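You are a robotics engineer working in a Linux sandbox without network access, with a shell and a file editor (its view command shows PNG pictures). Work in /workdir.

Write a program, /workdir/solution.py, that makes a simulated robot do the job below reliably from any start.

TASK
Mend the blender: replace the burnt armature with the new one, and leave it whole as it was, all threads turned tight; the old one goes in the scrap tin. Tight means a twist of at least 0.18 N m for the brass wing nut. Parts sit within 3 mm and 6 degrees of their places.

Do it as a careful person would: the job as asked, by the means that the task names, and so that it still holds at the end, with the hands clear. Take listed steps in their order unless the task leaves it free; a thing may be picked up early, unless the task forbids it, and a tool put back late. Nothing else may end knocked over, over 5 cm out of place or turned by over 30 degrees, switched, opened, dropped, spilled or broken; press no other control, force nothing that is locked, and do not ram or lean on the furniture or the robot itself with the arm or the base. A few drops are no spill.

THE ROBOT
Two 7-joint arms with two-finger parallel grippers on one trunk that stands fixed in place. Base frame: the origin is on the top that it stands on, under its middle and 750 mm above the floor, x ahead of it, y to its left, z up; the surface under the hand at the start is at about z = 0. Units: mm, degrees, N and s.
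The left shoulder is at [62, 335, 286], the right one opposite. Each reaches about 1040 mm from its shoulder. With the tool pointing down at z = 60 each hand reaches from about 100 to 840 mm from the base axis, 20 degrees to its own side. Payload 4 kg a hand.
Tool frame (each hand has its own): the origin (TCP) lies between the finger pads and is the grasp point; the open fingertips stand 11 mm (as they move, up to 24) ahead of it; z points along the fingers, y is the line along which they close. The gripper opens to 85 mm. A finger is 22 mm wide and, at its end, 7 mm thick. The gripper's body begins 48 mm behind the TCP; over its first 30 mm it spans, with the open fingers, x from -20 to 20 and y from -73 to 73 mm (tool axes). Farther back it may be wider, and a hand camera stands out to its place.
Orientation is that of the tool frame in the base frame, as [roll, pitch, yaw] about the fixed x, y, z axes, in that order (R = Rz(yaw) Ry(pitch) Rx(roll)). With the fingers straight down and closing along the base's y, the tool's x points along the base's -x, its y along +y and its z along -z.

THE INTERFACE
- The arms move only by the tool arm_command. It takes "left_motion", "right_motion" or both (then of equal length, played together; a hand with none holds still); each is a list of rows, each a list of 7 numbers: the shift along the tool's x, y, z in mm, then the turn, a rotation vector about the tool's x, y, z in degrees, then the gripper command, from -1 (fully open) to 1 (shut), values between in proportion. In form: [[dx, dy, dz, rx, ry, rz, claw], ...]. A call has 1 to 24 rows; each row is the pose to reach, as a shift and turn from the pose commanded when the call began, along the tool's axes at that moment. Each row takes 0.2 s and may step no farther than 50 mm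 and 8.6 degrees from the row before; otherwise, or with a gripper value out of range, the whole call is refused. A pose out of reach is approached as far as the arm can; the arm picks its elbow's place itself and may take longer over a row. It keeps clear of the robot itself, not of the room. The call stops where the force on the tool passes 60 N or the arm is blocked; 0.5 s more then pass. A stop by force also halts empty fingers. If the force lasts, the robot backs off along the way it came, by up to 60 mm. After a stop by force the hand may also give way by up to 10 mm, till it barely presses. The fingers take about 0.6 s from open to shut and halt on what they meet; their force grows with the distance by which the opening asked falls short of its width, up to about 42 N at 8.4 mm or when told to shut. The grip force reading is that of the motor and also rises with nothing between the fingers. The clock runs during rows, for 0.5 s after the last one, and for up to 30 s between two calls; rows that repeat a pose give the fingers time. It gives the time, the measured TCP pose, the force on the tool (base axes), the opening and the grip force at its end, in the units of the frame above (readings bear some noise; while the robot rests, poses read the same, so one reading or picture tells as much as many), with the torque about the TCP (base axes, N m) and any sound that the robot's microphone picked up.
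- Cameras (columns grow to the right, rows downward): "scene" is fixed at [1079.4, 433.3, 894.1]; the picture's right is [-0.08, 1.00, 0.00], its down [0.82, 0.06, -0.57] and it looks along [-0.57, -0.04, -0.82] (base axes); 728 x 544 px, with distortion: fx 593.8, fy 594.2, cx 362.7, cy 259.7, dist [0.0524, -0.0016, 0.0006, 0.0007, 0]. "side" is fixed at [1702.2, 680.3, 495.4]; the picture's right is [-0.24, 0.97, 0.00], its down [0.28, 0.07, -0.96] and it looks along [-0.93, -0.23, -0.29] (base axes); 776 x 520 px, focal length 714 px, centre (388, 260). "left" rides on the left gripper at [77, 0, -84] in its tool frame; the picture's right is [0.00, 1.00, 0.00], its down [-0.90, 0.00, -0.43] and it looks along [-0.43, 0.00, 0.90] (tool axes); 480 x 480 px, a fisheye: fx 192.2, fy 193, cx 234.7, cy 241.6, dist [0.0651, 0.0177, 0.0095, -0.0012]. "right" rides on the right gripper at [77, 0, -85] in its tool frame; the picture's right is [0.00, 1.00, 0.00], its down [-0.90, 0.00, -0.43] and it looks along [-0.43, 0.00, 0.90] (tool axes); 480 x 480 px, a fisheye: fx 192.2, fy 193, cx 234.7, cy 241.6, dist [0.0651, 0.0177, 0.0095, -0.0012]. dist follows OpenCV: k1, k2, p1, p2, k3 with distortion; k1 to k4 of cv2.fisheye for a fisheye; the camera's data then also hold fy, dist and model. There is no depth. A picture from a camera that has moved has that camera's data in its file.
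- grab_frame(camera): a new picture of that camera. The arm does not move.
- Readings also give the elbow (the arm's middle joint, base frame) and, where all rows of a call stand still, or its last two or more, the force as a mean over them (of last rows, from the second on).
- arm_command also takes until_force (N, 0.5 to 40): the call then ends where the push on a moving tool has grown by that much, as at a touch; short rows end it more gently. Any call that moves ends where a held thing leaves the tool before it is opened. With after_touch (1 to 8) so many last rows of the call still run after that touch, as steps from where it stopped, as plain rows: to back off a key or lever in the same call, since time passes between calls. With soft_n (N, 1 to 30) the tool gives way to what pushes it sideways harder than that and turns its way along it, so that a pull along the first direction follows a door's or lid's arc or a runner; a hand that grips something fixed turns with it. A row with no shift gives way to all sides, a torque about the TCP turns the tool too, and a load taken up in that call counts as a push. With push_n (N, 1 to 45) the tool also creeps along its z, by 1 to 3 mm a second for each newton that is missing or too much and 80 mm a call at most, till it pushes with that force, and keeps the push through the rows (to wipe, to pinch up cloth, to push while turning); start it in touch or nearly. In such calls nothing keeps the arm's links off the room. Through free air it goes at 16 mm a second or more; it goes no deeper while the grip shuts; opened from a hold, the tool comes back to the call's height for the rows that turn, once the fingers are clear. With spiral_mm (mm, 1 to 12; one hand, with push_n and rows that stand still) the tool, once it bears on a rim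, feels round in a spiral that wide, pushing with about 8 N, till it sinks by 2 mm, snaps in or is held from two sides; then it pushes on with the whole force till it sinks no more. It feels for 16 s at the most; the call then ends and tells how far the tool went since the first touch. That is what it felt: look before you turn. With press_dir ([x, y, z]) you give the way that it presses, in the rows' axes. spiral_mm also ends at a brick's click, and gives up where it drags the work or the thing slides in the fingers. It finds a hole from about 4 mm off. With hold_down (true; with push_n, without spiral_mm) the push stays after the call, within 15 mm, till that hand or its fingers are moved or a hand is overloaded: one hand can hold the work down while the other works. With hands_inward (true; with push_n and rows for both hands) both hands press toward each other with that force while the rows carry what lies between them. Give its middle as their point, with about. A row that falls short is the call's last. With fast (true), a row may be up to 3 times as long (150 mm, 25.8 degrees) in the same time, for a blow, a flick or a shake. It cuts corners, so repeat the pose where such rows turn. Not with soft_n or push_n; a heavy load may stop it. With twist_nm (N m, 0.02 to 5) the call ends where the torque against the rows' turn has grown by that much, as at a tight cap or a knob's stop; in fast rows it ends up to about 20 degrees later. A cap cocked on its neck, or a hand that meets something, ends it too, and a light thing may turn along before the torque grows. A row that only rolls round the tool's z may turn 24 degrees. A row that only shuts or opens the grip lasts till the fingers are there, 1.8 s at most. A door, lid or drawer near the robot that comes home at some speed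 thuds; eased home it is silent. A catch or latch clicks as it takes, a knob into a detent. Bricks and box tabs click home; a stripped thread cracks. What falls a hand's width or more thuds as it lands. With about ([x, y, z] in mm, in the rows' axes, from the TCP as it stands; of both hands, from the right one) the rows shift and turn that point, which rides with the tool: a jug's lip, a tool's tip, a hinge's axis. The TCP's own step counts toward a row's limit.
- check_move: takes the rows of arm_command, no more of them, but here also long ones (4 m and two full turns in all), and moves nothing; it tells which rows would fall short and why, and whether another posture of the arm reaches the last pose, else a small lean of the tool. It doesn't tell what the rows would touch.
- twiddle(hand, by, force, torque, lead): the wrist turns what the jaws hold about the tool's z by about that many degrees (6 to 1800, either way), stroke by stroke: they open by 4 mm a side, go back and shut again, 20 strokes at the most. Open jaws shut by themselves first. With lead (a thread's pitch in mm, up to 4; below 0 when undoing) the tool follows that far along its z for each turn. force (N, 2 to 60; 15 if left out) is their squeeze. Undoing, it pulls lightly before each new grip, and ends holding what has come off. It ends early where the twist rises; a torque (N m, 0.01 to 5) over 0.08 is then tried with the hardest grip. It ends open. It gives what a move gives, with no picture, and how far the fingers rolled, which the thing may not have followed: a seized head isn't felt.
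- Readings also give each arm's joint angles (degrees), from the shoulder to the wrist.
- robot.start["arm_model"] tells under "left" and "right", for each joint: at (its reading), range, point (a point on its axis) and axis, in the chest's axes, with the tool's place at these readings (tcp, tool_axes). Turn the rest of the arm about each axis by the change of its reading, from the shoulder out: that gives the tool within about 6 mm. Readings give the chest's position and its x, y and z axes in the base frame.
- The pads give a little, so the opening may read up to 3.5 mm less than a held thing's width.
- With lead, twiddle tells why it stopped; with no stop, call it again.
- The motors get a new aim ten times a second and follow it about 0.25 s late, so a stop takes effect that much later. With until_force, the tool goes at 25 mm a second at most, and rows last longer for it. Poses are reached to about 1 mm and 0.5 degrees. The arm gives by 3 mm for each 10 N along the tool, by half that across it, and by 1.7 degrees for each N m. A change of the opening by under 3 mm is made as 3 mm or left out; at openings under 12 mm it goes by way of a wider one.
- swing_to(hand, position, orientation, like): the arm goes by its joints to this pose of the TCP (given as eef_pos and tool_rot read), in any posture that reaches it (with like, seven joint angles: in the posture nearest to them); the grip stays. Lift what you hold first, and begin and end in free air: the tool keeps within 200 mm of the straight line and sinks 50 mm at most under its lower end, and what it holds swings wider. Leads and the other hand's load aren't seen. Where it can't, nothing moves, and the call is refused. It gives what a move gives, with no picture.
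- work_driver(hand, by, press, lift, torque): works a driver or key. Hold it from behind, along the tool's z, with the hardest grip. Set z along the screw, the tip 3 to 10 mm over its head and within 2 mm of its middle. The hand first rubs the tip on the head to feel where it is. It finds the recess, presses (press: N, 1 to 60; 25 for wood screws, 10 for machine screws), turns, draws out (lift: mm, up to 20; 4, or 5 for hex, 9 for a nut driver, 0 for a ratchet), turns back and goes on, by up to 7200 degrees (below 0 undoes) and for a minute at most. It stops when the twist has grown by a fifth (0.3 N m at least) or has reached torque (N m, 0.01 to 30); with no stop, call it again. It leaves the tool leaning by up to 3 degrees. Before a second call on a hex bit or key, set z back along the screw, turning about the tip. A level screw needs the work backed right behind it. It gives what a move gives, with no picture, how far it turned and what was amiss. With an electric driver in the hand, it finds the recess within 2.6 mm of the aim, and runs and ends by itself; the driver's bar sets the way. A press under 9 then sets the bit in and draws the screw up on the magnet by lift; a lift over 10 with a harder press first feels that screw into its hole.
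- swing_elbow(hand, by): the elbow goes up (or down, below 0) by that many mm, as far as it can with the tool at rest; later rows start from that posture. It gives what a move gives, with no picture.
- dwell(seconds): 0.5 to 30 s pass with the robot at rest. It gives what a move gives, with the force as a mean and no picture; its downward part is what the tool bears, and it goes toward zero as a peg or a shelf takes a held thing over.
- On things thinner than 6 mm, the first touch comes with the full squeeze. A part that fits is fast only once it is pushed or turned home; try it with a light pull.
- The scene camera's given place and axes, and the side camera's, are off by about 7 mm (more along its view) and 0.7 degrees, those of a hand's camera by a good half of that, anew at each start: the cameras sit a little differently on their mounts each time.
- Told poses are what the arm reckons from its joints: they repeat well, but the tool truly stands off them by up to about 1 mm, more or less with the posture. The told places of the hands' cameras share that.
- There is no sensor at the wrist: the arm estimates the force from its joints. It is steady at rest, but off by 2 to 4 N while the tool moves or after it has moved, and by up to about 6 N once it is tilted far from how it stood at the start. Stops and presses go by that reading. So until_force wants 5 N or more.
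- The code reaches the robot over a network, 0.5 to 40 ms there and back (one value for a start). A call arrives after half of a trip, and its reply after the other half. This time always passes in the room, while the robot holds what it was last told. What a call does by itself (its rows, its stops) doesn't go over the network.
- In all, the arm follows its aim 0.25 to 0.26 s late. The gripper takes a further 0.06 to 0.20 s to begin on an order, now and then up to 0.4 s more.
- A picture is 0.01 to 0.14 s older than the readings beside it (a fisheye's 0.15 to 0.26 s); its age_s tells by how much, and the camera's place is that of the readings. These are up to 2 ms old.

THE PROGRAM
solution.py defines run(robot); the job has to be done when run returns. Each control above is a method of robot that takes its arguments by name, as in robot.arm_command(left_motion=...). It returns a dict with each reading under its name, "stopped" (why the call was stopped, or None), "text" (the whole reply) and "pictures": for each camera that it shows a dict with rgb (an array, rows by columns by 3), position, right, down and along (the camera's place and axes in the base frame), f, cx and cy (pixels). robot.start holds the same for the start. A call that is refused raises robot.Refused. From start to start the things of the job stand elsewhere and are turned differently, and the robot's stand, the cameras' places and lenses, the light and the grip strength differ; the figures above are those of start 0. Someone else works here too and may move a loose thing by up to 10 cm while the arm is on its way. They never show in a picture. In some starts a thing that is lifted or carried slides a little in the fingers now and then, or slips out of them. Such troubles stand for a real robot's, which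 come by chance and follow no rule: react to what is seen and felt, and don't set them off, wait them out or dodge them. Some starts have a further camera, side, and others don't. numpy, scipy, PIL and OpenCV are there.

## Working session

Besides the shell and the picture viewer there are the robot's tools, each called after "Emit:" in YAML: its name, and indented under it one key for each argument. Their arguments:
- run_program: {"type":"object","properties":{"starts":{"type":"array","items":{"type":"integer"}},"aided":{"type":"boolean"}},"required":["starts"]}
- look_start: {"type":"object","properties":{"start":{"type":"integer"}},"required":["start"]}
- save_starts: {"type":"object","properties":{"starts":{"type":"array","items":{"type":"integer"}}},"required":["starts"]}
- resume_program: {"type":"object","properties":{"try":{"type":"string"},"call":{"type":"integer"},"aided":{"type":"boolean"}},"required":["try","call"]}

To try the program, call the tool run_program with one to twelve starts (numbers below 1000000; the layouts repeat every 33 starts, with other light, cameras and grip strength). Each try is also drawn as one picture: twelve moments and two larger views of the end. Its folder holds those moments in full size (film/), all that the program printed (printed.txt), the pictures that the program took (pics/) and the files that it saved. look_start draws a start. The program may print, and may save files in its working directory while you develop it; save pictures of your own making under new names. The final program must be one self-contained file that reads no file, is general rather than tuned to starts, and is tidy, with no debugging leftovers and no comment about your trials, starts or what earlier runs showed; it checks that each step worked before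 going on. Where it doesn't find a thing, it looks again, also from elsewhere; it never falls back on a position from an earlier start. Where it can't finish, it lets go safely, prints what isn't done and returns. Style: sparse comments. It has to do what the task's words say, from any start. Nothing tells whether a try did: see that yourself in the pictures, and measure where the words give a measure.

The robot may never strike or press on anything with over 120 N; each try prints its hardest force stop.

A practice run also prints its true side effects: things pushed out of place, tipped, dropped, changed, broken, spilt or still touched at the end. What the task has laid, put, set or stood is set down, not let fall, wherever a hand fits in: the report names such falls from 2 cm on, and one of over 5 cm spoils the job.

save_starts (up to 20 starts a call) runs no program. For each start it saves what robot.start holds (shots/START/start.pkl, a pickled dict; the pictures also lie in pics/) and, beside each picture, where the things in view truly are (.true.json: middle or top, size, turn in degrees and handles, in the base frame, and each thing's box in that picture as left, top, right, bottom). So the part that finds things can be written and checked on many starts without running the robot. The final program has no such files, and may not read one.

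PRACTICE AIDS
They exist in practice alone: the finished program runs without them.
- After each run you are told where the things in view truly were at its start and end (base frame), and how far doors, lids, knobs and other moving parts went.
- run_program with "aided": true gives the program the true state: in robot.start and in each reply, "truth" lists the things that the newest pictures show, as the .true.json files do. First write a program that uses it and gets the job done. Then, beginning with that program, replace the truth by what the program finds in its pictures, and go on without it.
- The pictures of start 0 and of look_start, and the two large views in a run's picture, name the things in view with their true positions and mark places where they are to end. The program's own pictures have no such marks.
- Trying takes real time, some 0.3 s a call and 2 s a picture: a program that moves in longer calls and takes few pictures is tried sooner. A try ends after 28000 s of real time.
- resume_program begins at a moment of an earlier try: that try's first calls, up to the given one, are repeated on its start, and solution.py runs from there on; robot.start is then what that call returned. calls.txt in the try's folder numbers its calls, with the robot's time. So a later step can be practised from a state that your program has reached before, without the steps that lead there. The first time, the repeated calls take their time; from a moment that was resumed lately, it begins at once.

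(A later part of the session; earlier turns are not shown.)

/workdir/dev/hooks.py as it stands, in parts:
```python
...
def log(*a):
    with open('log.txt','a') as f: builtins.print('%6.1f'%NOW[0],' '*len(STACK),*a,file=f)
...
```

Emit:
run_program:
  starts: [17,18,19,20,21,22,23,24,25,26,27,28]
  aided: true

```text
start 17: the program ran to its end; ended at 606 s after 362 calls; force stops 0; side effects: none; picture: runs/017_start17/film.png
truly, at the start (base frame, mm): new armature middle [563.0, 306.0, 78.0], turned 29.0 degrees; cream cooling fan middle [595.0, 494.0, 106.0], turned 45.0 degrees; top bracket middle [595.0, 494.0, 108.0], turned 45.0 degrees; red water slinger middle [595.0, 494.0, 138.0], turned 45.0 degrees; black jar coupler middle [595.0, 494.0, 155.0], turned 45.0 degrees; brass wing nut middle [571.0, 470.0, 132.0], turned 45.0 degrees; brass wing nut middle [619.0, 518.0, 132.0], turned 45.0 degrees; burnt armature middle [595.0, 494.0, 90.0], turned 45.0 degrees; mixer tray top [771.0, 657.0, 4.0], turned 45.0 degrees; blender leaflet middle [400.0, 659.0, 133.0], turned 34.0 degrees; blender motor frame middle [595.0, 494.0, 69.0], turned 45.0 degrees
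truly, at the end (base frame, mm): new armature middle [595.0, 495.0, 90.0], turned 30.0 degrees; cream cooling fan middle [376.0, 357.0, 12.0], turned 118.0 degrees; top bracket middle [430.0, 325.0, 24.0], turned 45.0 degrees; red water slinger middle [459.0, 510.0, 5.0], turned -45.0 degrees; black jar coupler middle [655.0, 394.0, 12.0], turned -45.0 degrees; brass wing nut middle [475.0, 415.0, 8.0], turned -43.0 degrees; brass wing nut middle [416.0, 456.0, 8.0], turned 47.0 degrees; burnt armature middle [750.0, 656.0, 54.0], turned 36.0 degrees; mixer tray top [771.0, 657.0, 4.0], turned 46.0 degrees; blender leaflet middle [400.0, 659.0, 133.0], turned 34.0 degrees; wooden armature block middle [562.0, 306.0, 12.0], turned 29.0 degrees; blender motor frame middle [595.0, 494.0, 69.0], turned 45.0 degrees
Stopped: the cooling fan could not be picked up. Not done: fit the cooling fan; fit the top bracket; fit the second wing nut; fit the first wing nut; fit the water slinger; fit the jar coupler.

start 18: the program ran to its end; ended at 998 s after 556 calls; force stops 0; side effects: none; picture: runs/017_start18/film.png
truly, at the start (base frame, mm): new armature middle [508.0, 256.0, 78.0], turned 36.0 degrees; cream cooling fan middle [595.0, 494.0, 106.0], turned 45.0 degrees; top bracket middle [595.0, 494.0, 108.0], turned 45.0 degrees; red water slinger middle [595.0, 494.0, 138.0], turned 45.0 degrees; black jar coupler middle [595.0, 494.0, 155.0], turned 45.0 degrees; brass wing nut middle [571.0, 470.0, 132.0], turned 45.0 degrees; brass wing nut middle [619.0, 518.0, 132.0], turned 45.0 degrees; burnt armature middle [595.0, 494.0, 90.0], turned 45.0 degrees; mixer tray top [771.0, 657.0, 4.0], turned 45.0 degrees; wooden armature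 block middle [508.0, 256.0, 12.0], turned 36.0 degrees; blender leaflet middle [396.0, 671.0, 133.0], turned 50.0 degrees
truly, at the end (base frame, mm): new armature middle [595.0, 495.0, 90.0], turned 35.0 degrees; cream cooling fan middle [595.0, 494.0, 106.0], turned 44.0 degrees; top bracket middle [595.0, 495.0, 108.0], turned 44.0 degrees; red water slinger middle [595.0, 495.0, 138.0], turned 45.0 degrees; black jar coupler middle [596.0, 495.0, 155.0], turned 45.0 degrees; brass wing nut middle [570.0, 470.0, 132.0], turned 41.0 degrees; brass wing nut middle [619.0, 518.0, 132.0], turned 39.0 degrees; burnt armature middle [746.0, 659.0, 53.0], turned 58.0 degrees; mixer tray top [765.0, 658.0, 4.0], turned 43.0 degrees; blender motor frame middle [595.0, 494.0, 69.0], turned 45.0 degrees; blender leaflet middle [396.0, 671.0, 133.0], turned 50.0 degrees; scrap tin middle [765.0, 658.0, 40.0], turned 43.0 degrees; wooden armature block middle [508.0, 256.0, 12.0], turned 36.0 degrees
The blender is mended.

start 19: the program ran to its end; ended at 965 s after 513 calls; force stops 0; side effects: none; picture: runs/017_start19/film.png
truly, at the start (base frame, mm): new armature middle [438.0, 292.0, 78.0], turned 15.0 degrees; cream cooling fan middle [595.0, 494.0, 106.0], turned 45.0 degrees; top bracket middle [595.0, 494.0, 108.0], turned 45.0 degrees; red water slinger middle [595.0, 494.0, 138.0], turned 45.0 degrees; black jar coupler middle [595.0, 494.0, 155.0], turned 45.0 degrees; brass wing nut middle [571.0, 470.0, 132.0], turned 45.0 degrees; brass wing nut middle [619.0, 518.0, 132.0], turned 45.0 degrees; burnt armature middle [595.0, 494.0, 90.0], turned 45.0 degrees; mixer tray top [771.0, 657.0, 4.0], turned 45.0 degrees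; blender leaflet middle [384.0, 742.0, 133.0], turned 53.0 degrees; blender motor frame middle [595.0, 494.0, 69.0], turned 45.0 degrees; wooden armature block middle [438.0, 292.0, 12.0], turned 15.0 degrees
truly, at the end (base frame, mm): new armature middle [595.0, 495.0, 90.0], turned 15.0 degrees; cream cooling fan middle [595.0, 495.0, 106.0], turned 46.0 degrees; top bracket middle [595.0, 495.0, 108.0], turned 45.0 degrees; red water slinger middle [595.0, 495.0, 138.0], turned 57.0 degrees; black jar coupler middle [596.0, 495.0, 155.0], turned 45.0 degrees; brass wing nut middle [570.0, 470.0, 132.0], turned 57.0 degrees; brass wing nut middle [619.0, 519.0, 132.0], turned 47.0 degrees; burnt armature middle [750.0, 659.0, 52.0], turned 50.0 degrees; mixer tray top [768.0, 657.0, 4.0], turned 44.0 degrees; blender motor frame middle [595.0, 495.0, 69.0], turned 45.0 degrees; scrap tin middle [768.0, 657.0, 40.0], turned 44.0 degrees; blender leaflet middle [384.0, 742.0, 133.0], turned 53.0 degrees; wooden armature block middle [438.0, 292.0, 12.0], turned 15.0 degrees
The blender is mended.

start 20: the program ran to its end; ended at 982 s after 525 calls; force stops 0; side effects: none; picture: runs/017_start20/film.png
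truly, at the start (base frame, mm): new armature middle [518.0, 237.0, 78.0], turned 41.0 degrees; cream cooling fan middle [595.0, 494.0, 106.0], turned 45.0 degrees; top bracket middle [595.0, 494.0, 108.0], turned 45.0 degrees; red water slinger middle [595.0, 494.0, 138.0], turned 45.0 degrees; black jar coupler middle [595.0, 494.0, 155.0], turned 45.0 degrees; brass wing nut middle [571.0, 470.0, 132.0], turned 45.0 degrees; brass wing nut middle [619.0, 518.0, 132.0], turned 45.0 degrees; burnt armature middle [595.0, 494.0, 90.0], turned 45.0 degrees; mixer tray top [771.0, 657.0, 4.0], turned 45.0 degrees; blender leaflet middle [337.0, 663.0, 133.0], turned 66.0 degrees; blender motor frame middle [595.0, 494.0, 69.0], turned 45.0 degrees; wooden armature block middle [518.0, 237.0, 12.0], turned 41.0 degrees
truly, at the end (base frame, mm): new armature middle [595.0, 495.0, 90.0], turned 40.0 degrees; cream cooling fan middle [595.0, 495.0, 106.0], turned 44.0 degrees; top bracket middle [595.0, 495.0, 108.0], turned 45.0 degrees; red water slinger middle [595.0, 495.0, 138.0], turned 45.0 degrees; black jar coupler middle [596.0, 495.0, 155.0], turned 45.0 degrees; brass wing nut middle [571.0, 470.0, 132.0], turned 50.0 degrees; brass wing nut middle [619.0, 518.0, 132.0], turned 50.0 degrees; burnt armature middle [750.0, 658.0, 54.0], turned 67.0 degrees; mixer tray top [771.0, 657.0, 4.0], turned 46.0 degrees; blender motor frame middle [595.0, 494.0, 69.0], turned 45.0 degrees; scrap tin middle [771.0, 657.0, 40.0], turned 46.0 degrees; blender leaflet middle [337.0, 663.0, 133.0], turned 66.0 degrees; wooden armature block middle [517.0, 237.0, 12.0], turned 41.0 degrees
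The blender is mended.

start 21: the program ran to its end; ended at 985 s after 529 calls; force stops 0; side effects: none; picture: runs/017_start21/film.png
truly, at the start (base frame, mm): new armature middle [408.0, 347.0, 78.0], turned 72.0 degrees; cream cooling fan middle [595.0, 494.0, 106.0], turned 45.0 degrees; top bracket middle [595.0, 494.0, 108.0], turned 45.0 degrees; red water slinger middle [595.0, 494.0, 138.0], turned 45.0 degrees; black jar coupler middle [595.0, 494.0, 155.0], turned 45.0 degrees; brass wing nut middle [571.0, 470.0, 132.0], turned 45.0 degrees; brass wing nut middle [619.0, 518.0, 132.0], turned 45.0 degrees; burnt armature middle [595.0, 494.0, 90.0], turned 45.0 degrees; mixer tray top [771.0, 657.0, 4.0], turned 45.0 degrees; blender leaflet middle [471.0, 657.0, 133.0], turned 42.0 degrees; wooden armature block middle [408.0, 347.0, 12.0], turned 72.0 degrees; blender motor frame middle [595.0, 494.0, 69.0], turned 45.0 degrees
truly, at the end (base frame, mm): new armature middle [595.0, 495.0, 90.0], turned 72.0 degrees; cream cooling fan middle [595.0, 495.0, 106.0], turned 45.0 degrees; top bracket middle [595.0, 494.0, 108.0], turned 45.0 degrees; red water slinger middle [595.0, 495.0, 138.0], turned 45.0 degrees; black jar coupler middle [595.0, 495.0, 155.0], turned 45.0 degrees; brass wing nut middle [571.0, 470.0, 132.0], turned 48.0 degrees; brass wing nut middle [619.0, 518.0, 132.0], turned 56.0 degrees; burnt armature middle [750.0, 658.0, 52.0], turned 63.0 degrees; mixer tray top [766.0, 658.0, 4.0], turned 44.0 degrees; blender motor frame middle [595.0, 494.0, 69.0], turned 45.0 degrees; blender leaflet middle [471.0, 657.0, 133.0], turned 42.0 degrees; scrap tin middle [766.0, 658.0, 40.0], turned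 44.0 degrees; wooden armature block middle [408.0, 347.0, 12.0], turned 72.0 degrees
The blender is mended.

start 22: the program ran to its end; ended at 673 s after 446 calls; force stops 0; side effects: none; picture: runs/017_start22/film.png
truly, at the start (base frame, mm): new armature middle [481.0, 320.0, 78.0], turned 38.0 degrees; cream cooling fan middle [595.0, 494.0, 106.0], turned 45.0 degrees; top bracket middle [595.0, 494.0, 108.0], turned 45.0 degrees; red water slinger middle [595.0, 494.0, 138.0], turned 45.0 degrees; black jar coupler middle [595.0, 494.0, 155.0], turned 45.0 degrees; brass wing nut middle [571.0, 470.0, 132.0], turned 45.0 degrees; brass wing nut middle [619.0, 518.0, 132.0], turned 45.0 degrees; burnt armature middle [595.0, 494.0, 90.0], turned 45.0 degrees; mixer tray top [771.0, 657.0, 4.0], turned 45.0 degrees; wooden armature block middle [481.0, 320.0, 12.0], turned 38.0 degrees; blender leaflet middle [398.0, 723.0, 133.0], turned 25.0 degrees; blender motor frame middle [595.0, 494.0, 69.0], turned 45.0 degrees
truly, at the end (base frame, mm): new armature middle [481.0, 320.0, 78.0], turned 38.0 degrees; cream cooling fan middle [602.0, 488.0, 106.0], turned 52.0 degrees; top bracket middle [603.0, 488.0, 108.0], turned 51.0 degrees; red water slinger middle [645.0, 390.0, 5.0], turned -45.0 degrees; black jar coupler middle [505.0, 565.0, 12.0], turned 135.0 degrees; brass wing nut middle [582.0, 462.0, 138.0], turned 52.0 degrees; brass wing nut middle [624.0, 515.0, 132.0], turned 51.0 degrees; burnt armature middle [602.0, 488.0, 90.0], turned 51.0 degrees; mixer tray top [771.0, 657.0, 4.0], turned 45.0 degrees; blender motor frame middle [603.0, 488.0, 69.0], turned 51.0 degrees; wooden armature block middle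 [481.0, 320.0, 12.0], turned 38.0 degrees; scrap tin middle [771.0, 657.0, 40.0], turned 45.0 degrees; blender leaflet middle [398.0, 723.0, 133.0], turned 25.0 degrees
Stopped: the first wing nut is not to be seen standing on the bench. Not done: take off the first wing nut; take off the second wing nut; take off the top bracket; take off the cooling fan; put the burnt armature in the tin; fit the new armature; fit the cooling fan; fit the top bracket; fit the second wing nut; fit the first wing nut; fit the water slinger; fit the jar coupler.

start 23: the program ran to its end; ended at 962 s after 520 calls; force stops 0; side effects: none; picture: runs/017_start23/film.png
truly, at the start (base frame, mm): new armature middle [562.0, 294.0, 78.0], turned 44.0 degrees; cream cooling fan middle [595.0, 494.0, 106.0], turned 45.0 degrees; top bracket middle [595.0, 494.0, 108.0], turned 45.0 degrees; red water slinger middle [595.0, 494.0, 138.0], turned 45.0 degrees; black jar coupler middle [595.0, 494.0, 155.0], turned 45.0 degrees; brass wing nut middle [571.0, 470.0, 132.0], turned 45.0 degrees; brass wing nut middle [619.0, 518.0, 132.0], turned 45.0 degrees; burnt armature middle [595.0, 494.0, 90.0], turned 45.0 degrees; mixer tray top [771.0, 657.0, 4.0], turned 45.0 degrees; blender motor frame middle [595.0, 494.0, 69.0], turned 45.0 degrees; blender leaflet middle [368.0, 714.0, 133.0], turned 43.0 degrees; wooden armature block middle [562.0, 294.0, 12.0], turned 44.0 degrees
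truly, at the end (base frame, mm): new armature middle [595.0, 494.0, 90.0], turned 43.0 degrees; cream cooling fan middle [595.0, 494.0, 106.0], turned 44.0 degrees; top bracket middle [595.0, 494.0, 108.0], turned 45.0 degrees; red water slinger middle [595.0, 494.0, 138.0], turned 45.0 degrees; black jar coupler middle [596.0, 495.0, 155.0], turned 45.0 degrees; brass wing nut middle [571.0, 470.0, 132.0], turned 52.0 degrees; brass wing nut middle [619.0, 518.0, 132.0], turned 63.0 degrees; burnt armature middle [753.0, 658.0, 52.0], turned 57.0 degrees; mixer tray top [770.0, 657.0, 4.0], turned 45.0 degrees; blender motor frame middle [595.0, 494.0, 69.0], turned 45.0 degrees; wooden armature block middle [561.0, 294.0, 12.0], turned 44.0 degrees; scrap tin middle [770.0, 657.0, 40.0], turned 45.0 degrees; blender leaflet middle [368.0, 714.0, 133.0], turned 43.0 degrees
The blender is mended.

start 24: the program ran to its end; ended at 631 s after 333 calls; force stops 0; side effects: none; picture: runs/017_start24/film.png
truly, at the start (base frame, mm): new armature middle [327.0, 400.0, 78.0], turned 73.0 degrees; cream cooling fan middle [595.0, 494.0, 106.0], turned 45.0 degrees; top bracket middle [595.0, 494.0, 108.0], turned 45.0 degrees; red water slinger middle [595.0, 494.0, 138.0], turned 45.0 degrees; black jar coupler middle [595.0, 494.0, 155.0], turned 45.0 degrees; brass wing nut middle [571.0, 470.0, 132.0], turned 45.0 degrees; brass wing nut middle [619.0, 518.0, 132.0], turned 45.0 degrees; burnt armature middle [595.0, 494.0, 90.0], turned 45.0 degrees; mixer tray top [771.0, 657.0, 4.0], turned 45.0 degrees; blender leaflet middle [495.0, 697.0, 133.0], turned 47.0 degrees; blender motor frame middle [595.0, 494.0, 69.0], turned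 45.0 degrees; wooden armature block middle [327.0, 400.0, 12.0], turned 73.0 degrees
truly, at the end (base frame, mm): new armature middle [595.0, 495.0, 90.0], turned 74.0 degrees; cream cooling fan middle [595.0, 495.0, 106.0], turned 45.0 degrees; top bracket middle [419.0, 238.0, 11.0], turned 22.0 degrees; red water slinger middle [495.0, 395.0, 5.0], turned -45.0 degrees; black jar coupler middle [654.0, 395.0, 12.0], turned -45.0 degrees; brass wing nut middle [580.0, 350.0, 8.0], turned 46.0 degrees; brass wing nut middle [515.0, 326.0, 8.0], turned 46.0 degrees; burnt armature middle [748.0, 656.0, 54.0], turned 68.0 degrees; mixer tray top [770.0, 657.0, 4.0], turned 45.0 degrees; blender leaflet middle [495.0, 697.0, 133.0], turned 47.0 degrees; blender motor frame middle [595.0, 495.0, 69.0], turned 45.0 degrees; scrap tin middle [770.0, 657.0, 40.0], turned 45.0 degrees; wooden armature block middle [326.0, 400.0, 12.0], turned 73.0 degrees
Stopped: the top bracket is not to be seen standing on the bench. Not done: fit the top bracket; fit the second wing nut; fit the first wing nut; fit the water slinger; fit the jar coupler.

start 25: the program ran to its end; ended at 839 s after 475 calls; force stops 0; side effects: none; picture: runs/017_start25/film.png
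truly, at the start (base frame, mm): new armature middle [499.0, 313.0, 78.0], turned 16.0 degrees; cream cooling fan middle [595.0, 494.0, 106.0], turned 45.0 degrees; top bracket middle [595.0, 494.0, 108.0], turned 45.0 degrees; red water slinger middle [595.0, 494.0, 138.0], turned 45.0 degrees; black jar coupler middle [595.0, 494.0, 155.0], turned 45.0 degrees; brass wing nut middle [571.0, 470.0, 132.0], turned 45.0 degrees; brass wing nut middle [619.0, 518.0, 132.0], turned 45.0 degrees; burnt armature middle [595.0, 494.0, 90.0], turned 45.0 degrees; mixer tray top [771.0, 657.0, 4.0], turned 45.0 degrees; blender motor frame middle [595.0, 494.0, 69.0], turned 45.0 degrees; wooden armature block middle [499.0, 313.0, 12.0], turned 16.0 degrees
truly, at the end (base frame, mm): new armature middle [595.0, 495.0, 90.0], turned 15.0 degrees; cream cooling fan middle [595.0, 495.0, 106.0], turned 56.0 degrees; top bracket middle [595.0, 494.0, 108.0], turned 45.0 degrees; red water slinger middle [655.0, 400.0, 5.0], turned -45.0 degrees; black jar coupler middle [515.0, 575.0, 12.0], turned 135.0 degrees; brass wing nut middle [583.0, 421.0, 16.0], turned 32.0 degrees; brass wing nut middle [619.0, 518.0, 132.0], turned 49.0 degrees; burnt armature middle [759.0, 655.0, 50.0], turned 41.0 degrees; mixer tray top [771.0, 657.0, 4.0], turned 45.0 degrees; blender motor frame middle [595.0, 494.0, 69.0], turned 45.0 degrees; wooden armature block middle [499.0, 313.0, 12.0], turned 16.0 degrees; scrap tin middle [771.0, 657.0, 40.0], turned 45.0 degrees
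Stopped: the first wing nut is not to be seen standing on the bench. Not done: fit the first wing nut; fit the water slinger; fit the jar coupler.

start 26: the program ran to its end; ended at 944 s after 513 calls; force stops 0; side effects: none; picture: runs/017_start26/film.png
truly, at the start (base frame, mm): new armature middle [553.0, 302.0, 78.0], turned 42.0 degrees; cream cooling fan middle [595.0, 494.0, 106.0], turned 45.0 degrees; top bracket middle [595.0, 494.0, 108.0], turned 45.0 degrees; red water slinger middle [595.0, 494.0, 138.0], turned 45.0 degrees; black jar coupler middle [595.0, 494.0, 155.0], turned 45.0 degrees; brass wing nut middle [571.0, 470.0, 132.0], turned 45.0 degrees; brass wing nut middle [619.0, 518.0, 132.0], turned 45.0 degrees; burnt armature middle [595.0, 494.0, 90.0], turned 45.0 degrees; mixer tray top [771.0, 657.0, 4.0], turned 45.0 degrees; blender leaflet middle [378.0, 655.0, 133.0], turned 36.0 degrees; blender motor frame middle [595.0, 494.0, 69.0], turned 45.0 degrees; wooden armature block middle [553.0, 302.0, 12.0], turned 42.0 degrees
truly, at the end (base frame, mm): new armature middle [595.0, 494.0, 90.0], turned 41.0 degrees; cream cooling fan middle [595.0, 494.0, 106.0], turned 45.0 degrees; top bracket middle [595.0, 494.0, 108.0], turned 45.0 degrees; red water slinger middle [595.0, 494.0, 138.0], turned 45.0 degrees; black jar coupler middle [595.0, 495.0, 155.0], turned 45.0 degrees; brass wing nut middle [571.0, 470.0, 132.0], turned 52.0 degrees; brass wing nut middle [619.0, 518.0, 132.0], turned 46.0 degrees; burnt armature middle [750.0, 659.0, 52.0], turned 58.0 degrees; mixer tray top [767.0, 658.0, 4.0], turned 44.0 degrees; blender motor frame middle [595.0, 494.0, 69.0], turned 45.0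 degrees; blender leaflet middle [378.0, 655.0, 133.0], turned 36.0 degrees; wooden armature block middle [552.0, 302.0, 12.0], turned 42.0 degrees; scrap tin middle [767.0, 658.0, 40.0], turned 44.0 degrees
The blender is mended.

start 27: the program ran to its end; ended at 969 s after 521 calls; force stops 0; side effects: none; picture: runs/017_start27/film.png
truly, at the start (base frame, mm): new armature middle [372.0, 352.0, 78.0], turned 73.0 degrees; cream cooling fan middle [595.0, 494.0, 106.0], turned 45.0 degrees; top bracket middle [595.0, 494.0, 108.0], turned 45.0 degrees; red water slinger middle [595.0, 494.0, 138.0], turned 45.0 degrees; black jar coupler middle [595.0, 494.0, 155.0], turned 45.0 degrees; brass wing nut middle [571.0, 470.0, 132.0], turned 45.0 degrees; brass wing nut middle [619.0, 518.0, 132.0], turned 45.0 degrees; burnt armature middle [595.0, 494.0, 90.0], turned 45.0 degrees; mixer tray top [771.0, 657.0, 4.0], turned 45.0 degrees; blender leaflet middle [348.0, 661.0, 133.0], turned 44.0 degrees; wooden armature block middle [372.0, 352.0, 12.0], turned 73.0 degrees; blender motor frame middle [595.0, 494.0, 69.0], turned 45.0 degrees
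truly, at the end (base frame, mm): new armature middle [595.0, 495.0, 90.0], turned 75.0 degrees; cream cooling fan middle [595.0, 495.0, 106.0], turned 48.0 degrees; top bracket middle [595.0, 495.0, 108.0], turned 45.0 degrees; red water slinger middle [595.0, 495.0, 138.0], turned 45.0 degrees; black jar coupler middle [596.0, 495.0, 155.0], turned 45.0 degrees; brass wing nut middle [571.0, 470.0, 132.0], turned 49.0 degrees; brass wing nut middle [619.0, 519.0, 132.0], turned 50.0 degrees; burnt armature middle [743.0, 659.0, 55.0], turned 65.0 degrees; mixer tray top [766.0, 658.0, 4.0], turned 44.0 degrees; blender motor frame middle [595.0, 495.0, 69.0], turned 45.0 degrees; scrap tin middle [766.0, 658.0, 40.0], turned 44.0 degrees; blender leaflet middle [348.0, 661.0, 133.0], turned 44.0 degrees; wooden armature block middle [371.0, 352.0, 12.0], turned 73.0 degrees
The blender is mended.

start 28: the program ran to its end; ended at 979 s after 523 calls; force stops 0; side effects: none; picture: runs/017_start28/film.png
truly, at the start (base frame, mm): new armature middle [471.0, 259.0, 78.0], turned 48.0 degrees; cream cooling fan middle [595.0, 494.0, 106.0], turned 45.0 degrees; top bracket middle [595.0, 494.0, 108.0], turned 45.0 degrees; red water slinger middle [595.0, 494.0, 138.0], turned 45.0 degrees; black jar coupler middle [595.0, 494.0, 155.0], turned 45.0 degrees; brass wing nut middle [571.0, 470.0, 132.0], turned 45.0 degrees; brass wing nut middle [619.0, 518.0, 132.0], turned 45.0 degrees; burnt armature middle [595.0, 494.0, 90.0], turned 45.0 degrees; mixer tray top [771.0, 657.0, 4.0], turned 45.0 degrees; blender leaflet middle [331.0, 674.0, 133.0], turned 57.0 degrees; blender motor frame middle [595.0, 494.0, 69.0], turned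 45.0 degrees; wooden armature block middle [471.0, 259.0, 12.0], turned 48.0 degrees
truly, at the end (base frame, mm): new armature middle [595.0, 495.0, 90.0], turned 48.0 degrees; cream cooling fan middle [595.0, 495.0, 106.0], turned 45.0 degrees; top bracket middle [595.0, 495.0, 108.0], turned 45.0 degrees; red water slinger middle [595.0, 495.0, 138.0], turned 43.0 degrees; black jar coupler middle [596.0, 495.0, 155.0], turned 46.0 degrees; brass wing nut middle [571.0, 470.0, 132.0], turned 57.0 degrees; brass wing nut middle [619.0, 518.0, 132.0], turned 45.0 degrees; burnt armature middle [749.0, 657.0, 54.0], turned 53.0 degrees; mixer tray top [771.0, 657.0, 4.0], turned 46.0 degrees; blender motor frame middle [595.0, 494.0, 69.0], turned 45.0 degrees; scrap tin middle [771.0, 657.0, 40.0], turned 46.0 degrees; blender leaflet middle [331.0, 674.0, 133.0], turned 57.0 degrees; wooden armature block middle [471.0, 259.0, 12.0], turned 48.0 degrees
The blender is mended.
```

```bash
cd /workdir && cat > dev/lg.sh <<'E'
#!/bin/sh
# lg.sh run 'from-regex' nlines
sed -n "/$2/,\$p" /workdir/runs/$1/log.txt | sed 's/  */ /g; s/\[ /[/g; s/ \]/]/g; s/arm_c //' | cut -c1-${4:-170} | head -$3
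E
chmod +x dev/lg.sh; dev/lg.sh 017_start17 'take_off cooling' 26 230; dev/lg.sh 017_start17 'put_on cooling' 24; echo; dev/lg.sh 017_start24 'take_off top' 26 230;  dev/lg.sh 017_start24 'put_on top' 22 230
```

```text
 410.6 > take_off cooling fan
 411.5 . #223 [428.9 324.9 91.] y-135 F [0. 0.9 -2.6] Tz -0.08 w 33.8 g0 
 415.2 . #224 [594.2 495.3 199.6] y-135 F [-0.6 0.7 -0.8] Tz 0.08 w 33.8 g0 
 416.1 . #225 swing [594.6 494.5 200.2] y-135 F [-0.9 0.7 -1.3] Tz -0.01 w 33.8 g0 
 417.0 . #226 [594.7 494.6 200.4] y-135 F [-1. 0.8 -1.5] Tz 0.01 w 33.8 g0 
 417.0 . pic 29
 417.0 = check_motor True
 420.5 . #228 [594.5 495. 130.2] y-135 F [0.3 -0.1 0.4] Tz -0.02 w 33.8 g0 
 421.6 . #229 [594.6 495. 130.2] y-135 F [0.3 -0.1 0.4] Tz -0.01 w 16.7 g35 
 424.3 . #230 [594.5 494.7 206.2] y-135 F [-0.8 1.3 -2.5] Tz -0.09 w 16.7 g35 
 424.3 > park cooling fan
 424.3 = free_spot cooling fan [-135.2 -225.2 -45.2 -315.2 44.8] [0. 0. 0.] ([374.5 384.8 0.],-135.19)
 427.2 . #231 [374.1 385.1 206.1] y-135 F [-0.3 2.2 -0.7] Tz 0.0 w 0.0 g26 STOP !! ['heard: thud', 'stopped in row 12 (left hand): the held thing left the tool; the commanded pose is now the measured one']
 427.2 EXC park Slipped('a part has slipped out of the fingers')
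 428.4 . #232 [374.1 385.1 206.1] y-135 F [-0.1 2.4 -0.7] Tz -0.03 w 33.8 g0 
 431.3 . #233 [594.8 495.2 199.5] y-135 F [-1.3 0.8 -1.1] Tz -0.02 w 33.8 g0 
 432.1 . #234 swing [594.6 494.9 199.8] y-135 F [-1.4 0.9 -1.1] Tz -0.02 w 33.8 g0 
 433.0 . #235 [594.6 494.9 199.7] y-135 F [-1.4 0.8 -1.1] Tz -0.02 w 33.8 g0 
 433.0 . pic 30
 433.0 = check_motor True
 436.6 . #237 [594.5 494.8 130.4] y-135 F [-0.9 0.9 -0.5] Tz 0.04 w 33.8 g0 
 437.7 . #238 [594.5 494.8 130.4] y-135 F [-1. 0.9 -0.4] Tz 0.03 w 8.0 g35 
 440.0 . #239 [594.5 495.5 200.2] y-135 F [0.1 1.2 0.] Tz -0.06 w 34.6 g0 
 440.0 > find cooling fan
 443.1 . #240 [374.2 385. 240.1] y-170 F [-0.5 1. -1.3] Tz 0.03 w 34.6 g0 
 444.1 . #241 [374.5 385.3 240.] y-170 F [-0.6 1. -1.2] Tz 0.03 w 34.6 g0 
 515.0 > put_on cooling fan
 515.0 > pick cooling fan
 515.0 = plan_grip cooling fan (-195.19,[0. -0. 0.])
 516.2 . #281 [594.6 494.6 191.7] y-135 F [-1.2 1.6 -2.7] Tz 0.04 w 33.8 g0 
 520.3 . #282 [374.2 362.5 69.1] y-195 F [0.2 1.6 -1.2] Tz 0.02 w 33.8 g0 
 521.2 . #283 [374.2 362.3 69.8] y-195 F [0.2 1.3 -1.2] Tz 0.04 w 33.8 g0 
 521.2 . pic 38
 521.2 = locate light_grey [374.1 361.6 0.] 12 0.25 <0.50 [362.6 362.6 0.] 0.0>
 521.2 > find cooling fan
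 524.0 . #285 [374.2 361.1 240.4] y-174 F [-0.9 1.4 -1.] Tz -0.07 w 33.8 g0 
 524.9 . #286 [374.2 361.2 240.4] y-174 F [-0.9 1.4 -1.] Tz -0.06 w 33.8 g0 
 524.9 . pic 39
 524.9 = search light_grey [374.1 361.6 0.] 240 1 (<0.70 [372.1 361.6 0.] 0.0>,<0.49 [598.1 526.6 0.] 0.0>,<0.48 [447.1 338.6 0.] 0.0>,<0.47 [408.1 300.6 0.] 0.0>,<0.47 [
 526.8 . #288 [331.7 358. 200.9] y-174 F [0.6 1.7 -0.9] Tz -0.03 w 33.8 g0 
 527.7 . #289 [332. 358.1 200.8] y-174 F [0.6 1.7 -1.1] Tz -0.03 w 33.8 g0 
 527.7 . pic 40
 527.7 = locate light_grey [372.1 361.6 0.] 15 0.50 <0.73 [374.1 361.6 0.] 0.0>
 527.7 = plan_grip cooling fan (-195.19,[0. -0. 0.])
 528.5 . #291 [331.9 358.1 200.8] y-174 F [0.6 1.7 -1.] Tz -0.03 w 33.8 g0 
 531.0 . #292 [373.8 362.6 69.2] y-195 F [0. 0.9 -0.1] Tz 0.07 w 33.8 g0 
 531.9 . #293 [374. 362.3 69.6] y-195 F [-0.1 1. 0.3] Tz 0.02 w 33.8 g0 
 531.9 . pic 41
 531.9 = locate light_grey [374.1 361.6 0.] 12 0.25 <0.50 [362.6 362.6 0.] 0.0>
 531.9 > find cooling fan

 407.9 > take_off top bracket
 409.0 . #206 [514. 325. 61.9] y-113 F [-0.4 1.3 0.3] Tz -0.03 w 42.0 g0 
 412.5 . #207 [594. 494.9 199.5] y-135 F [-1.4 -0.1 0.4] Tz 0.0 w 42.0 g0 
 413.3 . #208 swing [593.9 494.7 199.6] y-135 F [-1.3 -0.1 0.3] Tz 0.01 w 42.0 g0 
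 414.3 . #209 [593.9 494.7 199.5] y-135 F [-1.3 -0.2 0.4] Tz 0.01 w 42.0 g0 
 414.3 . pic 26
 414.3 = check_motor True
 417.4 . #211 [594.1 494.4 139.6] y-135 F [-0.8 0.7 1.7] Tz 0.17 w 42.0 g0 
 419.1 . #212 [594.1 494.4 139.8] y-135 F [-0.8 0.6 1.7] Tz 0.17 w 26.0 g33 
 422.2 . #213 [594.2 494.6 228.5] y-135 F [-1.1 1. -1.7] Tz 0.06 w 26.0 g33 
 422.2 > park top bracket
 422.2 = free_spot top bracket [224.8 134.8 314.8 44.8 404.8] [0. 0. 0.] ([419.1 310. 0.],224.79)
 425.3 . #214 [418.7 310. 227.7] y-135 F [-0.2 1.3 0.] Tz 0.17 w 26.0 g33 
 426.2 . #215 [419. 310. 227.6] y-135 F [-0.3 1.4 0.] Tz 0.18 w 26.0 g33 
 426.2 . pic 27
 426.2 = is_bare [419.1 310. 0.] 45 True
 427.9 . #217 [419.2 310. 115.9] y-135 F [-1. 0.4 0.4] Tz 0.15 w 26.0 g32 
 430.1 . #218 [419. 309.9 75.7] y-135 F [-1.2 0.6 1.3] Tz 0.03 w 26.0 g33 
 431.0 . #219 [419.2 310. 76.1] y-135 F [-1.2 0.7 1.3] Tz 0.04 w 26.0 g33 
 431.0 . pic 28
 431.0 = seen_in_hand top bracket 22.50 1.13
 433.5 . #221 [418.9 309.8 55.8] y-135 F [-1.4 0. 1.3] Tz 0.12 w 26.0 g33 STOP
 433.5 = touch [419.1 310. 56.] -0.20
 435.1 . #222 [419.1 309.9 91.1] y-135 F [-1.3 -0.1 -0.3] Tz 0.03 w 42.0 g0 
 435.1 > take_off cooling fan
 436.0 . #223 [419.1 310. 91.] y-135 F [-1.2 0. -0.1] Tz 0.03 w 34.0 g0 
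 562.5 > put_on top bracket
 562.5 > pick top bracket
 562.5 = plan_grip top bracket (224.79,[-0. -0. 0.])
 563.6 . #297 [594. 494.7 147.9] y-135 F [-0.6 0.5 0.8] Tz 0.03 w 42.0 g0 
 568.1 . #298 [418.9 309.5 90.5] y-135 F [-0.5 1. 0.1] Tz 0.14 w 42.0 g0 
 568.8 . #299 swing [419. 309.7 90.8] y-135 F [-0.5 1. 0.1] Tz 0.13 w 42.0 g0 
 569.8 . #300 [419. 309.7 90.7] y-135 F [-0.4 1. 0.2] Tz 0.14 w 42.0 g0 
 569.8 . pic 40
 569.8 = locate light_grey [419.1 310. 0.] 12 0.25 <0.80 [419.4 310.7 0.] 44.5>
 571.4 . #302 [418.1 309.5 90.7] y-135 F [-0.4 1.5 0.4] Tz 0.1 w 42.0 g0 
 573.5 . #303 [417.7 309.5 55.9] y-135 F [-0.1 0.4 2.2] Tz 0.08 w 42.0 g0 
 575.0 . #304 [418.4 309.8 56.2] y-135 F [-0.4 0.5 1.6] Tz 0.07 w 26.0 g33 
 575.9 . #305 [418.1 309.5 75.7] y-135 F [-0.5 0.6 -1.4] Tz 0.35 w 26.0 g32 
 576.8 . #306 [418.1 309.5 75.5] y-135 F [-0.5 0.5 -1.4] Tz 0.37 w 26.0 g33 
 576.8 . pic 41
 576.8 = seen_in_hand top bracket -22.50 1.84
 578.2 . #308 [418.1 310.1 169.] y-135 F [-0.2 0. -0.3] Tz -0.03 w 0.0 g27 STOP !! ['stopped in row 5 (left hand): the held thing left the tool; the commanded pose is now the measured one']
 578.2 > take_off top bracket
 579.4 . #309 [418.2 310. 169.] y-135 F [-0.2 0.8 0.2] Tz 0.2 w 41.6 g0 
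 582.7 . #310 [594.3 495. 200.1] y-135 F [-1.4 -0.6 0.5] Tz 0.13 w 41.6 g0 
 583.5 . #311 swing [594.1 495. 200.3] y-135 F [-1.3 -0.6 0.4] Tz 0.13 w 42.0 g0 
 584.4 . #312 [594.1 495. 200.2] y-135 F [-1.3 -0.5 0.4] Tz 0.13 w 42.0 g0 
```

```bash
cd /workdir && dev/lg.sh 017_start25 'put_on first' 30 230; echo; dev/lg.sh 017_start22 'take_off first' 90 150
```

```text
 768.9 > put_on first wing nut
 768.9 > pick first wing nut
 768.9 = plan_grip first wing nut (-247.49,[0. -0. 0.])
 769.6 . #420 [618.5 520.1 200.1] y-156 F [0.5 -0.8 -1.6] Tz 0.05 w 22.0 g0 
 774.0 . #421 [604. 350.8 62.1] y-247 F [1.5 -1. 0.2] Tz 0.01 w 22.0 g0 
 774.9 . #422 swing [604. 350.4 62.1] y-247 F [2.5 -0.6 -0.1] Tz 0.01 w 22.0 g0 
 775.8 . #423 [603.9 350.5 62.] y-247 F [2.4 -0.7 -0.1] Tz 0.01 w 22.0 g0 
 775.8 . pic 49
 775.8 = locate brass [604.4 350.6 0.] 12 0.25 <0.83 [604.4 351.4 0.] 136.5>
 777.0 . #425 [604.3 351.9 61.9] y-246 F [2.4 -1.2 0.4] Tz 0.01 w 22.0 g0 
 779.2 . #426 [604.4 351.9 26.3] y-246 F [2.5 -0.7 2.] Tz 0.04 w 22.0 g0 
 780.3 . #427 [604.4 351.8 26.4] y-246 F [2.4 -0.7 2.] Tz 0.04 w 13.0 g32 
 781.3 . #428 [604.4 351.7 46.8] y-246 F [1.4 -1.5 -2.2] Tz 0.02 w 13.0 g33 
 782.2 . #429 [604.2 351.6 46.6] y-246 F [1.2 -1.6 -2.2] Tz 0.03 w 13.0 g33 
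 782.2 . pic 50
 782.2 = seen_in_hand first wing nut -22.50 1.67
 786.4 . #431 [581.4 431.4 200.] y-158 F [2.1 -3.6 0.4] Tz 0.1 w 0.0 g25 STOP !! ['heard: thud', 'stopped in row 19 (left hand): the held thing left the tool; the commanded pose is now the measured one']
 786.4 > take_off first wing nut
 787.6 . #432 [581.4 431.4 200.] y-158 F [2.1 -3.7 0.5] Tz 0.1 w 22.0 g0 
 789.2 . #433 [570.5 471.4 199.9] y-135 F [0.5 -4.4 1.3] Tz 0.01 w 22.0 g0 
 790.1 . #434 swing [570.4 471.8 199.8] y-135 F [0.3 -4.1 1.8] Tz 0.0 w 22.0 g0 
 791.0 . #435 [570.5 471.6 199.9] y-135 F [0.2 -4. 1.8] Tz 0.0 w 22.0 g0 
 791.0 . pic 51
 791.0 = check_motor True
 791.0 > unscrew first wing nut
 791.8 . #437 [570.5 471.6 199.9] y-135 F [0.3 -4. 1.9] Tz 0.0 w 22.0 g0 
 794.7 . #438 [571. 471.4 199.9] y-315 F [0.6 0.4 0.8] Tz 0.1 w 22.0 g0 
 795.7 . #439 [571. 471.8 200.] y-315 F [0.5 -0.2 0.6] Tz 0.06 w 22.0 g0 
 795.7 . pic 52
 795.7 = check_motor True

 105.1 > take_off first wing nut
 106.0 . #70 [645.2 388.9 55.4] y-226 F [-0.4 -2.7 -1.5] Tz 0.0 w 22.0 g0 
 110.9 . #71 [570.6 470.3 200.2] y-136 F [-0.9 -0.4 0.8] Tz 0.01 w 22.0 g0 
 111.8 . #72 [570.6 470.3 200.1] y-136 F [-0.9 -0.5 0.8] Tz 0.01 w 22.0 g0 
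 111.8 . pic 16
 111.8 = check_motor True
 111.8 > unscrew first wing nut
 112.6 . #74 [570.6 470.3 200.1] y-136 F [-0.8 -0.6 0.8] Tz 0.01 w 22.0 g0 
 115.5 . #75 [570.4 470.6 200.4] y-315 F [-2.4 -2.1 -1.] Tz 0.01 w 22.0 g0 
 116.4 . #76 [570.5 470.3 200.6] y-316 F [-0.5 -1.4 -0.4] Tz -0.02 w 22.0 g0 
 116.4 . pic 17
 116.4 > measure_motor <0.25 [595.1 494.1 0.] 224.4>
 121.7 . #78 [584.8 483.6 341.] y-174 F [0.6 -1. 0.7] Tz 0.0 w 22.0 g0 
 125.0 . #79 [595.2 494.4 340.2] y-73 F [-0.1 -0.8 -0.7] Tz -0.15 w 22.0 g0 
 125.9 . #80 [595.1 494.3 340.1] y-73 F [-0.1 -0.7 -0.9] Tz -0.14 w 22.0 g0 
 125.9 . pic 18
 125.9 = locate bluish [595.1 494.1 0.] 120 1.50 <0.76 [596.6 494.1 0.] 44.0>
 127.8 . #82 [596.2 494.2 340.6] y-46 F [0.7 -1.9 -1.6] Tz -0.06 w 22.0 g0 
 128.7 . #83 [596.1 494.3 340.3] y-46 F [0.6 -1.6 -1.3] Tz -0.06 w 22.0 g0 
 128.7 . pic 19
 130.7 . #85 [596.7 493.7 340.] y-136 F [-1.5 -1.7 0.8] Tz -0.09 w 22.0 g0 
 131.6 . #86 [596.7 493.7 340.2] y-136 F [-1.5 -1.8 0.9] Tz -0.08 w 22.0 g0 
 131.6 . pic 20
 133.7 . #88 [596.6 494.2 339.6] y-226 F [-1.5 -1.2 -0.3] Tz -0.03 w 22.0 g0 
 134.6 . #89 [596.6 494.1 339.9] y-226 F [-2. -1.2 -0.4] Tz -0.04 w 22.0 g0 
 134.6 . pic 21
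 136.4 . #91 [596.5 494.2 340.] y-305 F [-0.3 -3.1 1.4] Tz 0.04 w 22.0 g0 
 137.4 . #92 [596.5 494. 340.] y-305 F [-0.6 -3.1 1.3] Tz 0.05 w 22.0 g0 
 137.4 . pic 22
 137.4 = locate bluish [596.6 494.1 0.] 30 1 <0.73 [596.6 493.1 0.] 44.0>
 137.4 = locate bluish [596.6 494.1 0.] 30 1 <0.72 [596.6 494.1 0.] 44.0>
 137.4 = locate bluish [596.6 494.1 0.] 30 1 <0.75 [595.6 495.1 0.] 44.0>
 137.4 = locate bluish [596.6 494.1 0.] 30 1 <0.74 [596.6 495.1 0.] 44.0>
 140.1 . #94 [595.9 494.1 199.4] y-305 F [-0.4 -2.4 0.2] Tz 0.03 w 22.0 g0 
 141.0 . #95 [596.1 493.6 200.1] y-305 F [-0.2 -2.5 0.4] Tz 0.05 w 22.0 g0 
 141.0 . pic 23
 143.3 . #97 [596.1 494.4 199.5] y-226 F [-0.3 -1.3 -0.4] Tz -0.1 w 22.0 g0 
 144.9 . #98 [596.1 494.4 199.5] y-226 F [-0.4 -1.5 -0.4] Tz -0.1 w 22.0 g0 
 144.9 . pic 24
 146.6 . #100 [595.6 495. 200.2] y-136 F [-0.8 -0.8 -1.4] Tz -0.03 w 22.0 g0 
 147.5 . #101 [595.8 494.5 200.] y-136 F [-0.8 -0.8 0.1] Tz -0.05 w 22.0 g0 
 147.5 . pic 25
 149.5 . #103 [596.1 494.1 200.1] y-46 F [-0.1 0.2 -0.3] Tz -0.02 w 22.0 g0 
 150.4 . #104 [595.9 494.3 200.] y-46 F [-0.7 0.1 0.] Tz -0.02 w 22.0 g0 
 150.4 . pic 26
 150.4 = measure_motor True
 150.4 MOTOR <0.20 [595.5 494.3 0.] 224.5> [-2.13, -0.48, 3.73, 0.11, 0.14, 0.17]
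 150.4 = check_motor False
 156.1 . #106 [581.1 480.7 276.6] y-205 F [-1.2 -2.3 0.2] Tz 0.08 w 22.0 g0 
 160.2 . #107 [571. 470.7 200.] y-315 F [-0.6 -0.8 1.8] Tz -0.08 w 22.0 g0 
 161.1 . #108 [571. 470.6 200.] y-316 F [-1.3 -0.9 1.8] Tz -0.1 w 22.0 g0 
 161.1 . pic 27
 161.1 = check_motor True
 162.0 . #110 [571. 470.6 200.] y-315 F [-1.2 -0.9 1.8] Tz -0.12 w 22.0 g0 
 162.0 . pic 28
 162.0 = locate brass_on_steel [571.2 470.4 124.] 3 0.25 <0.57 [571.5 470.2 124.] 44.5>
 162.0 = wings first wing nut 0.00 44.50
 164.6 . #112 [571.4 470.4 166.8] y-293 F [0. -2.5 0.7] Tz 0.04 w 22.0 g0 
 166.1 . #113 [571. 470.3 149.8] y-293 F [-0.9 -1.2 1.3] Tz 0.02 w 22.0 g0 
 167.0 . #114 [571. 470.2 150.9] y-293 F [-1.1 -2.1 1.4] Tz -0.11 w 12.5 g32 
 170.4 . #115 [570.5 470.1 150.6] y-113 F [-3.5 -0.1 1.2] Tz 0.06 w 12.5 g31 
 174.4 . #116 [570.6 470.6 168.] y-293 F [-0.5 -0.5 -1.2] Tz -0.12 w 22.0 g0 
 175.9 . #117 [571.2 470.6 151.] y-293 F [-0.1 -0.9 1.4] Tz -0.02 w 22.0 g0 
 176.8 . #118 [571.6 470.5 151.] y-293 F [1.8 -0.9 0.8] Tz -0.07 w 12.8 g31 
 180.0 . #119 [570.7 469.7 150.1] y-113 F [-3.5 -1.2 -1.9] Tz -0.1 w 12.8 g31 
 184.3 . #120 [571.2 471.4 168.4] y-293 F [0.7 -0.7 -0.4] Tz -0.09 w 22.0 g0 
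 185.8 . #121 [571.4 471.1 151.5] y-293 F [0. -0.3 1.4] Tz 0.0 w 22.0 g0 
 186.7 . #122 [571.2 469.9 151.1] y-293 F [0.8 -1.6 1.8] Tz 0.01 w 12.8 g31 
 189.5 . #123 [570.8 470.3 150.5] y-113 F [0.1 -1.7 -4.7] Tz -0.05 w 12.8 g31 
 194.0 . #124 [571.2 470.9 168.7] y-293 F [-1.1 -1.4 -0.1] Tz -0.05 w 22.0 g0 
 195.5 . #125 [570.9 470.5 151.8] y-293 F [0.9 1.7 0.6] Tz 0.05 w 22.0 g0 
 196.6 . #126 [571.4 470. 151.8] y-293 F [2.2 0.1 0.5] Tz 0.04 w 12.8 g31 
 199.4 . #127 [570.5 470. 151.2] y-113 F [-0.1 -2.2 -2.1] Tz -0.05 w 12.8 g31 
 203.5 . #128 [571.5 471. 169.2] y-293 F [-0.2 -0.4 -1.5] Tz -0.09 w 22.0 g0 
 205.0 . #129 [571.2 470.3 152.4] y-293 F [0.3 -1.8 0.4] Tz 0.06 w 22.0 g0 
 205.9 . #130 [571.6 470.1 152.6] y-293 F [1.3 -2.1 -0.1] Tz 0.01 w 12.5 g30 
 208.8 . #131 [570.9 470. 152.] y-113 F [-2. -1.6 -1.6] Tz 0.05 w 12.5 g31 
 212.8 . #132 [571.2 470.8 170.2] y-293 F [-1.7 -1.2 -0.6] Tz -0.12 w 22.0 g0 
 214.3 . #133 [571.5 470.6 152.8] y-293 F [-0.1 -1.4 2.2] Tz 0.02 w 22.0 g0 
 215.4 . #134 [571.5 470.6 152.8] y-293 F [0.4 -1.4 2.5] Tz 0.0 w 12.8 g31 
 218.2 . #135 [570.8 469.7 152.1] y-113 F [-4.2 0.4 -3.2] Tz 0.02 w 12.8 g31 
 223.3 . #136 [570.9 470.5 170.4] y-293 F [-1.1 -1.6 -0.5] Tz -0.01 w 22.0 g0 
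 224.8 . #137 [571.2 470.6 153.2] y-293 F [-1.9 -2.4 0.] Tz -0.09 w 22.0 g0 
 225.9 . #138 [571.7 470.5 153.4] y-293 F [0.4 -3. 1.] Tz -0.1 w 12.8 g31 
 228.7 . #139 [570.4 469.7 152.6] y-113 F [-5.3 1.9 -4.] Tz -0.06 w 12.8 g31 
 233.4 . #140 [571.1 471.4 170.8] y-293 F [-2. 0.9 -0.7] Tz -0.11 w 22.0 g0 
 234.9 . #141 [571.2 470.4 154.] y-293 F [0.1 -0.6 0.3] Tz -0.05 w 22.0 g0 
 235.8 . #142 [571.5 470.3 154.1] y-293 F [1.6 -0.3 -0.1] Tz -0.08 w 12.8 g31 
 238.6 . #143 [570.6 470. 153.2] y-113 F [-6.5 -0.3 -2.7] Tz -0.06 w 12.8 g31 
 243.4 . #144 [571.2 471.7 171.3] y-293 F [-0.5 -1.5 -0.2] Tz -0.02 w 22.0 g0 
```

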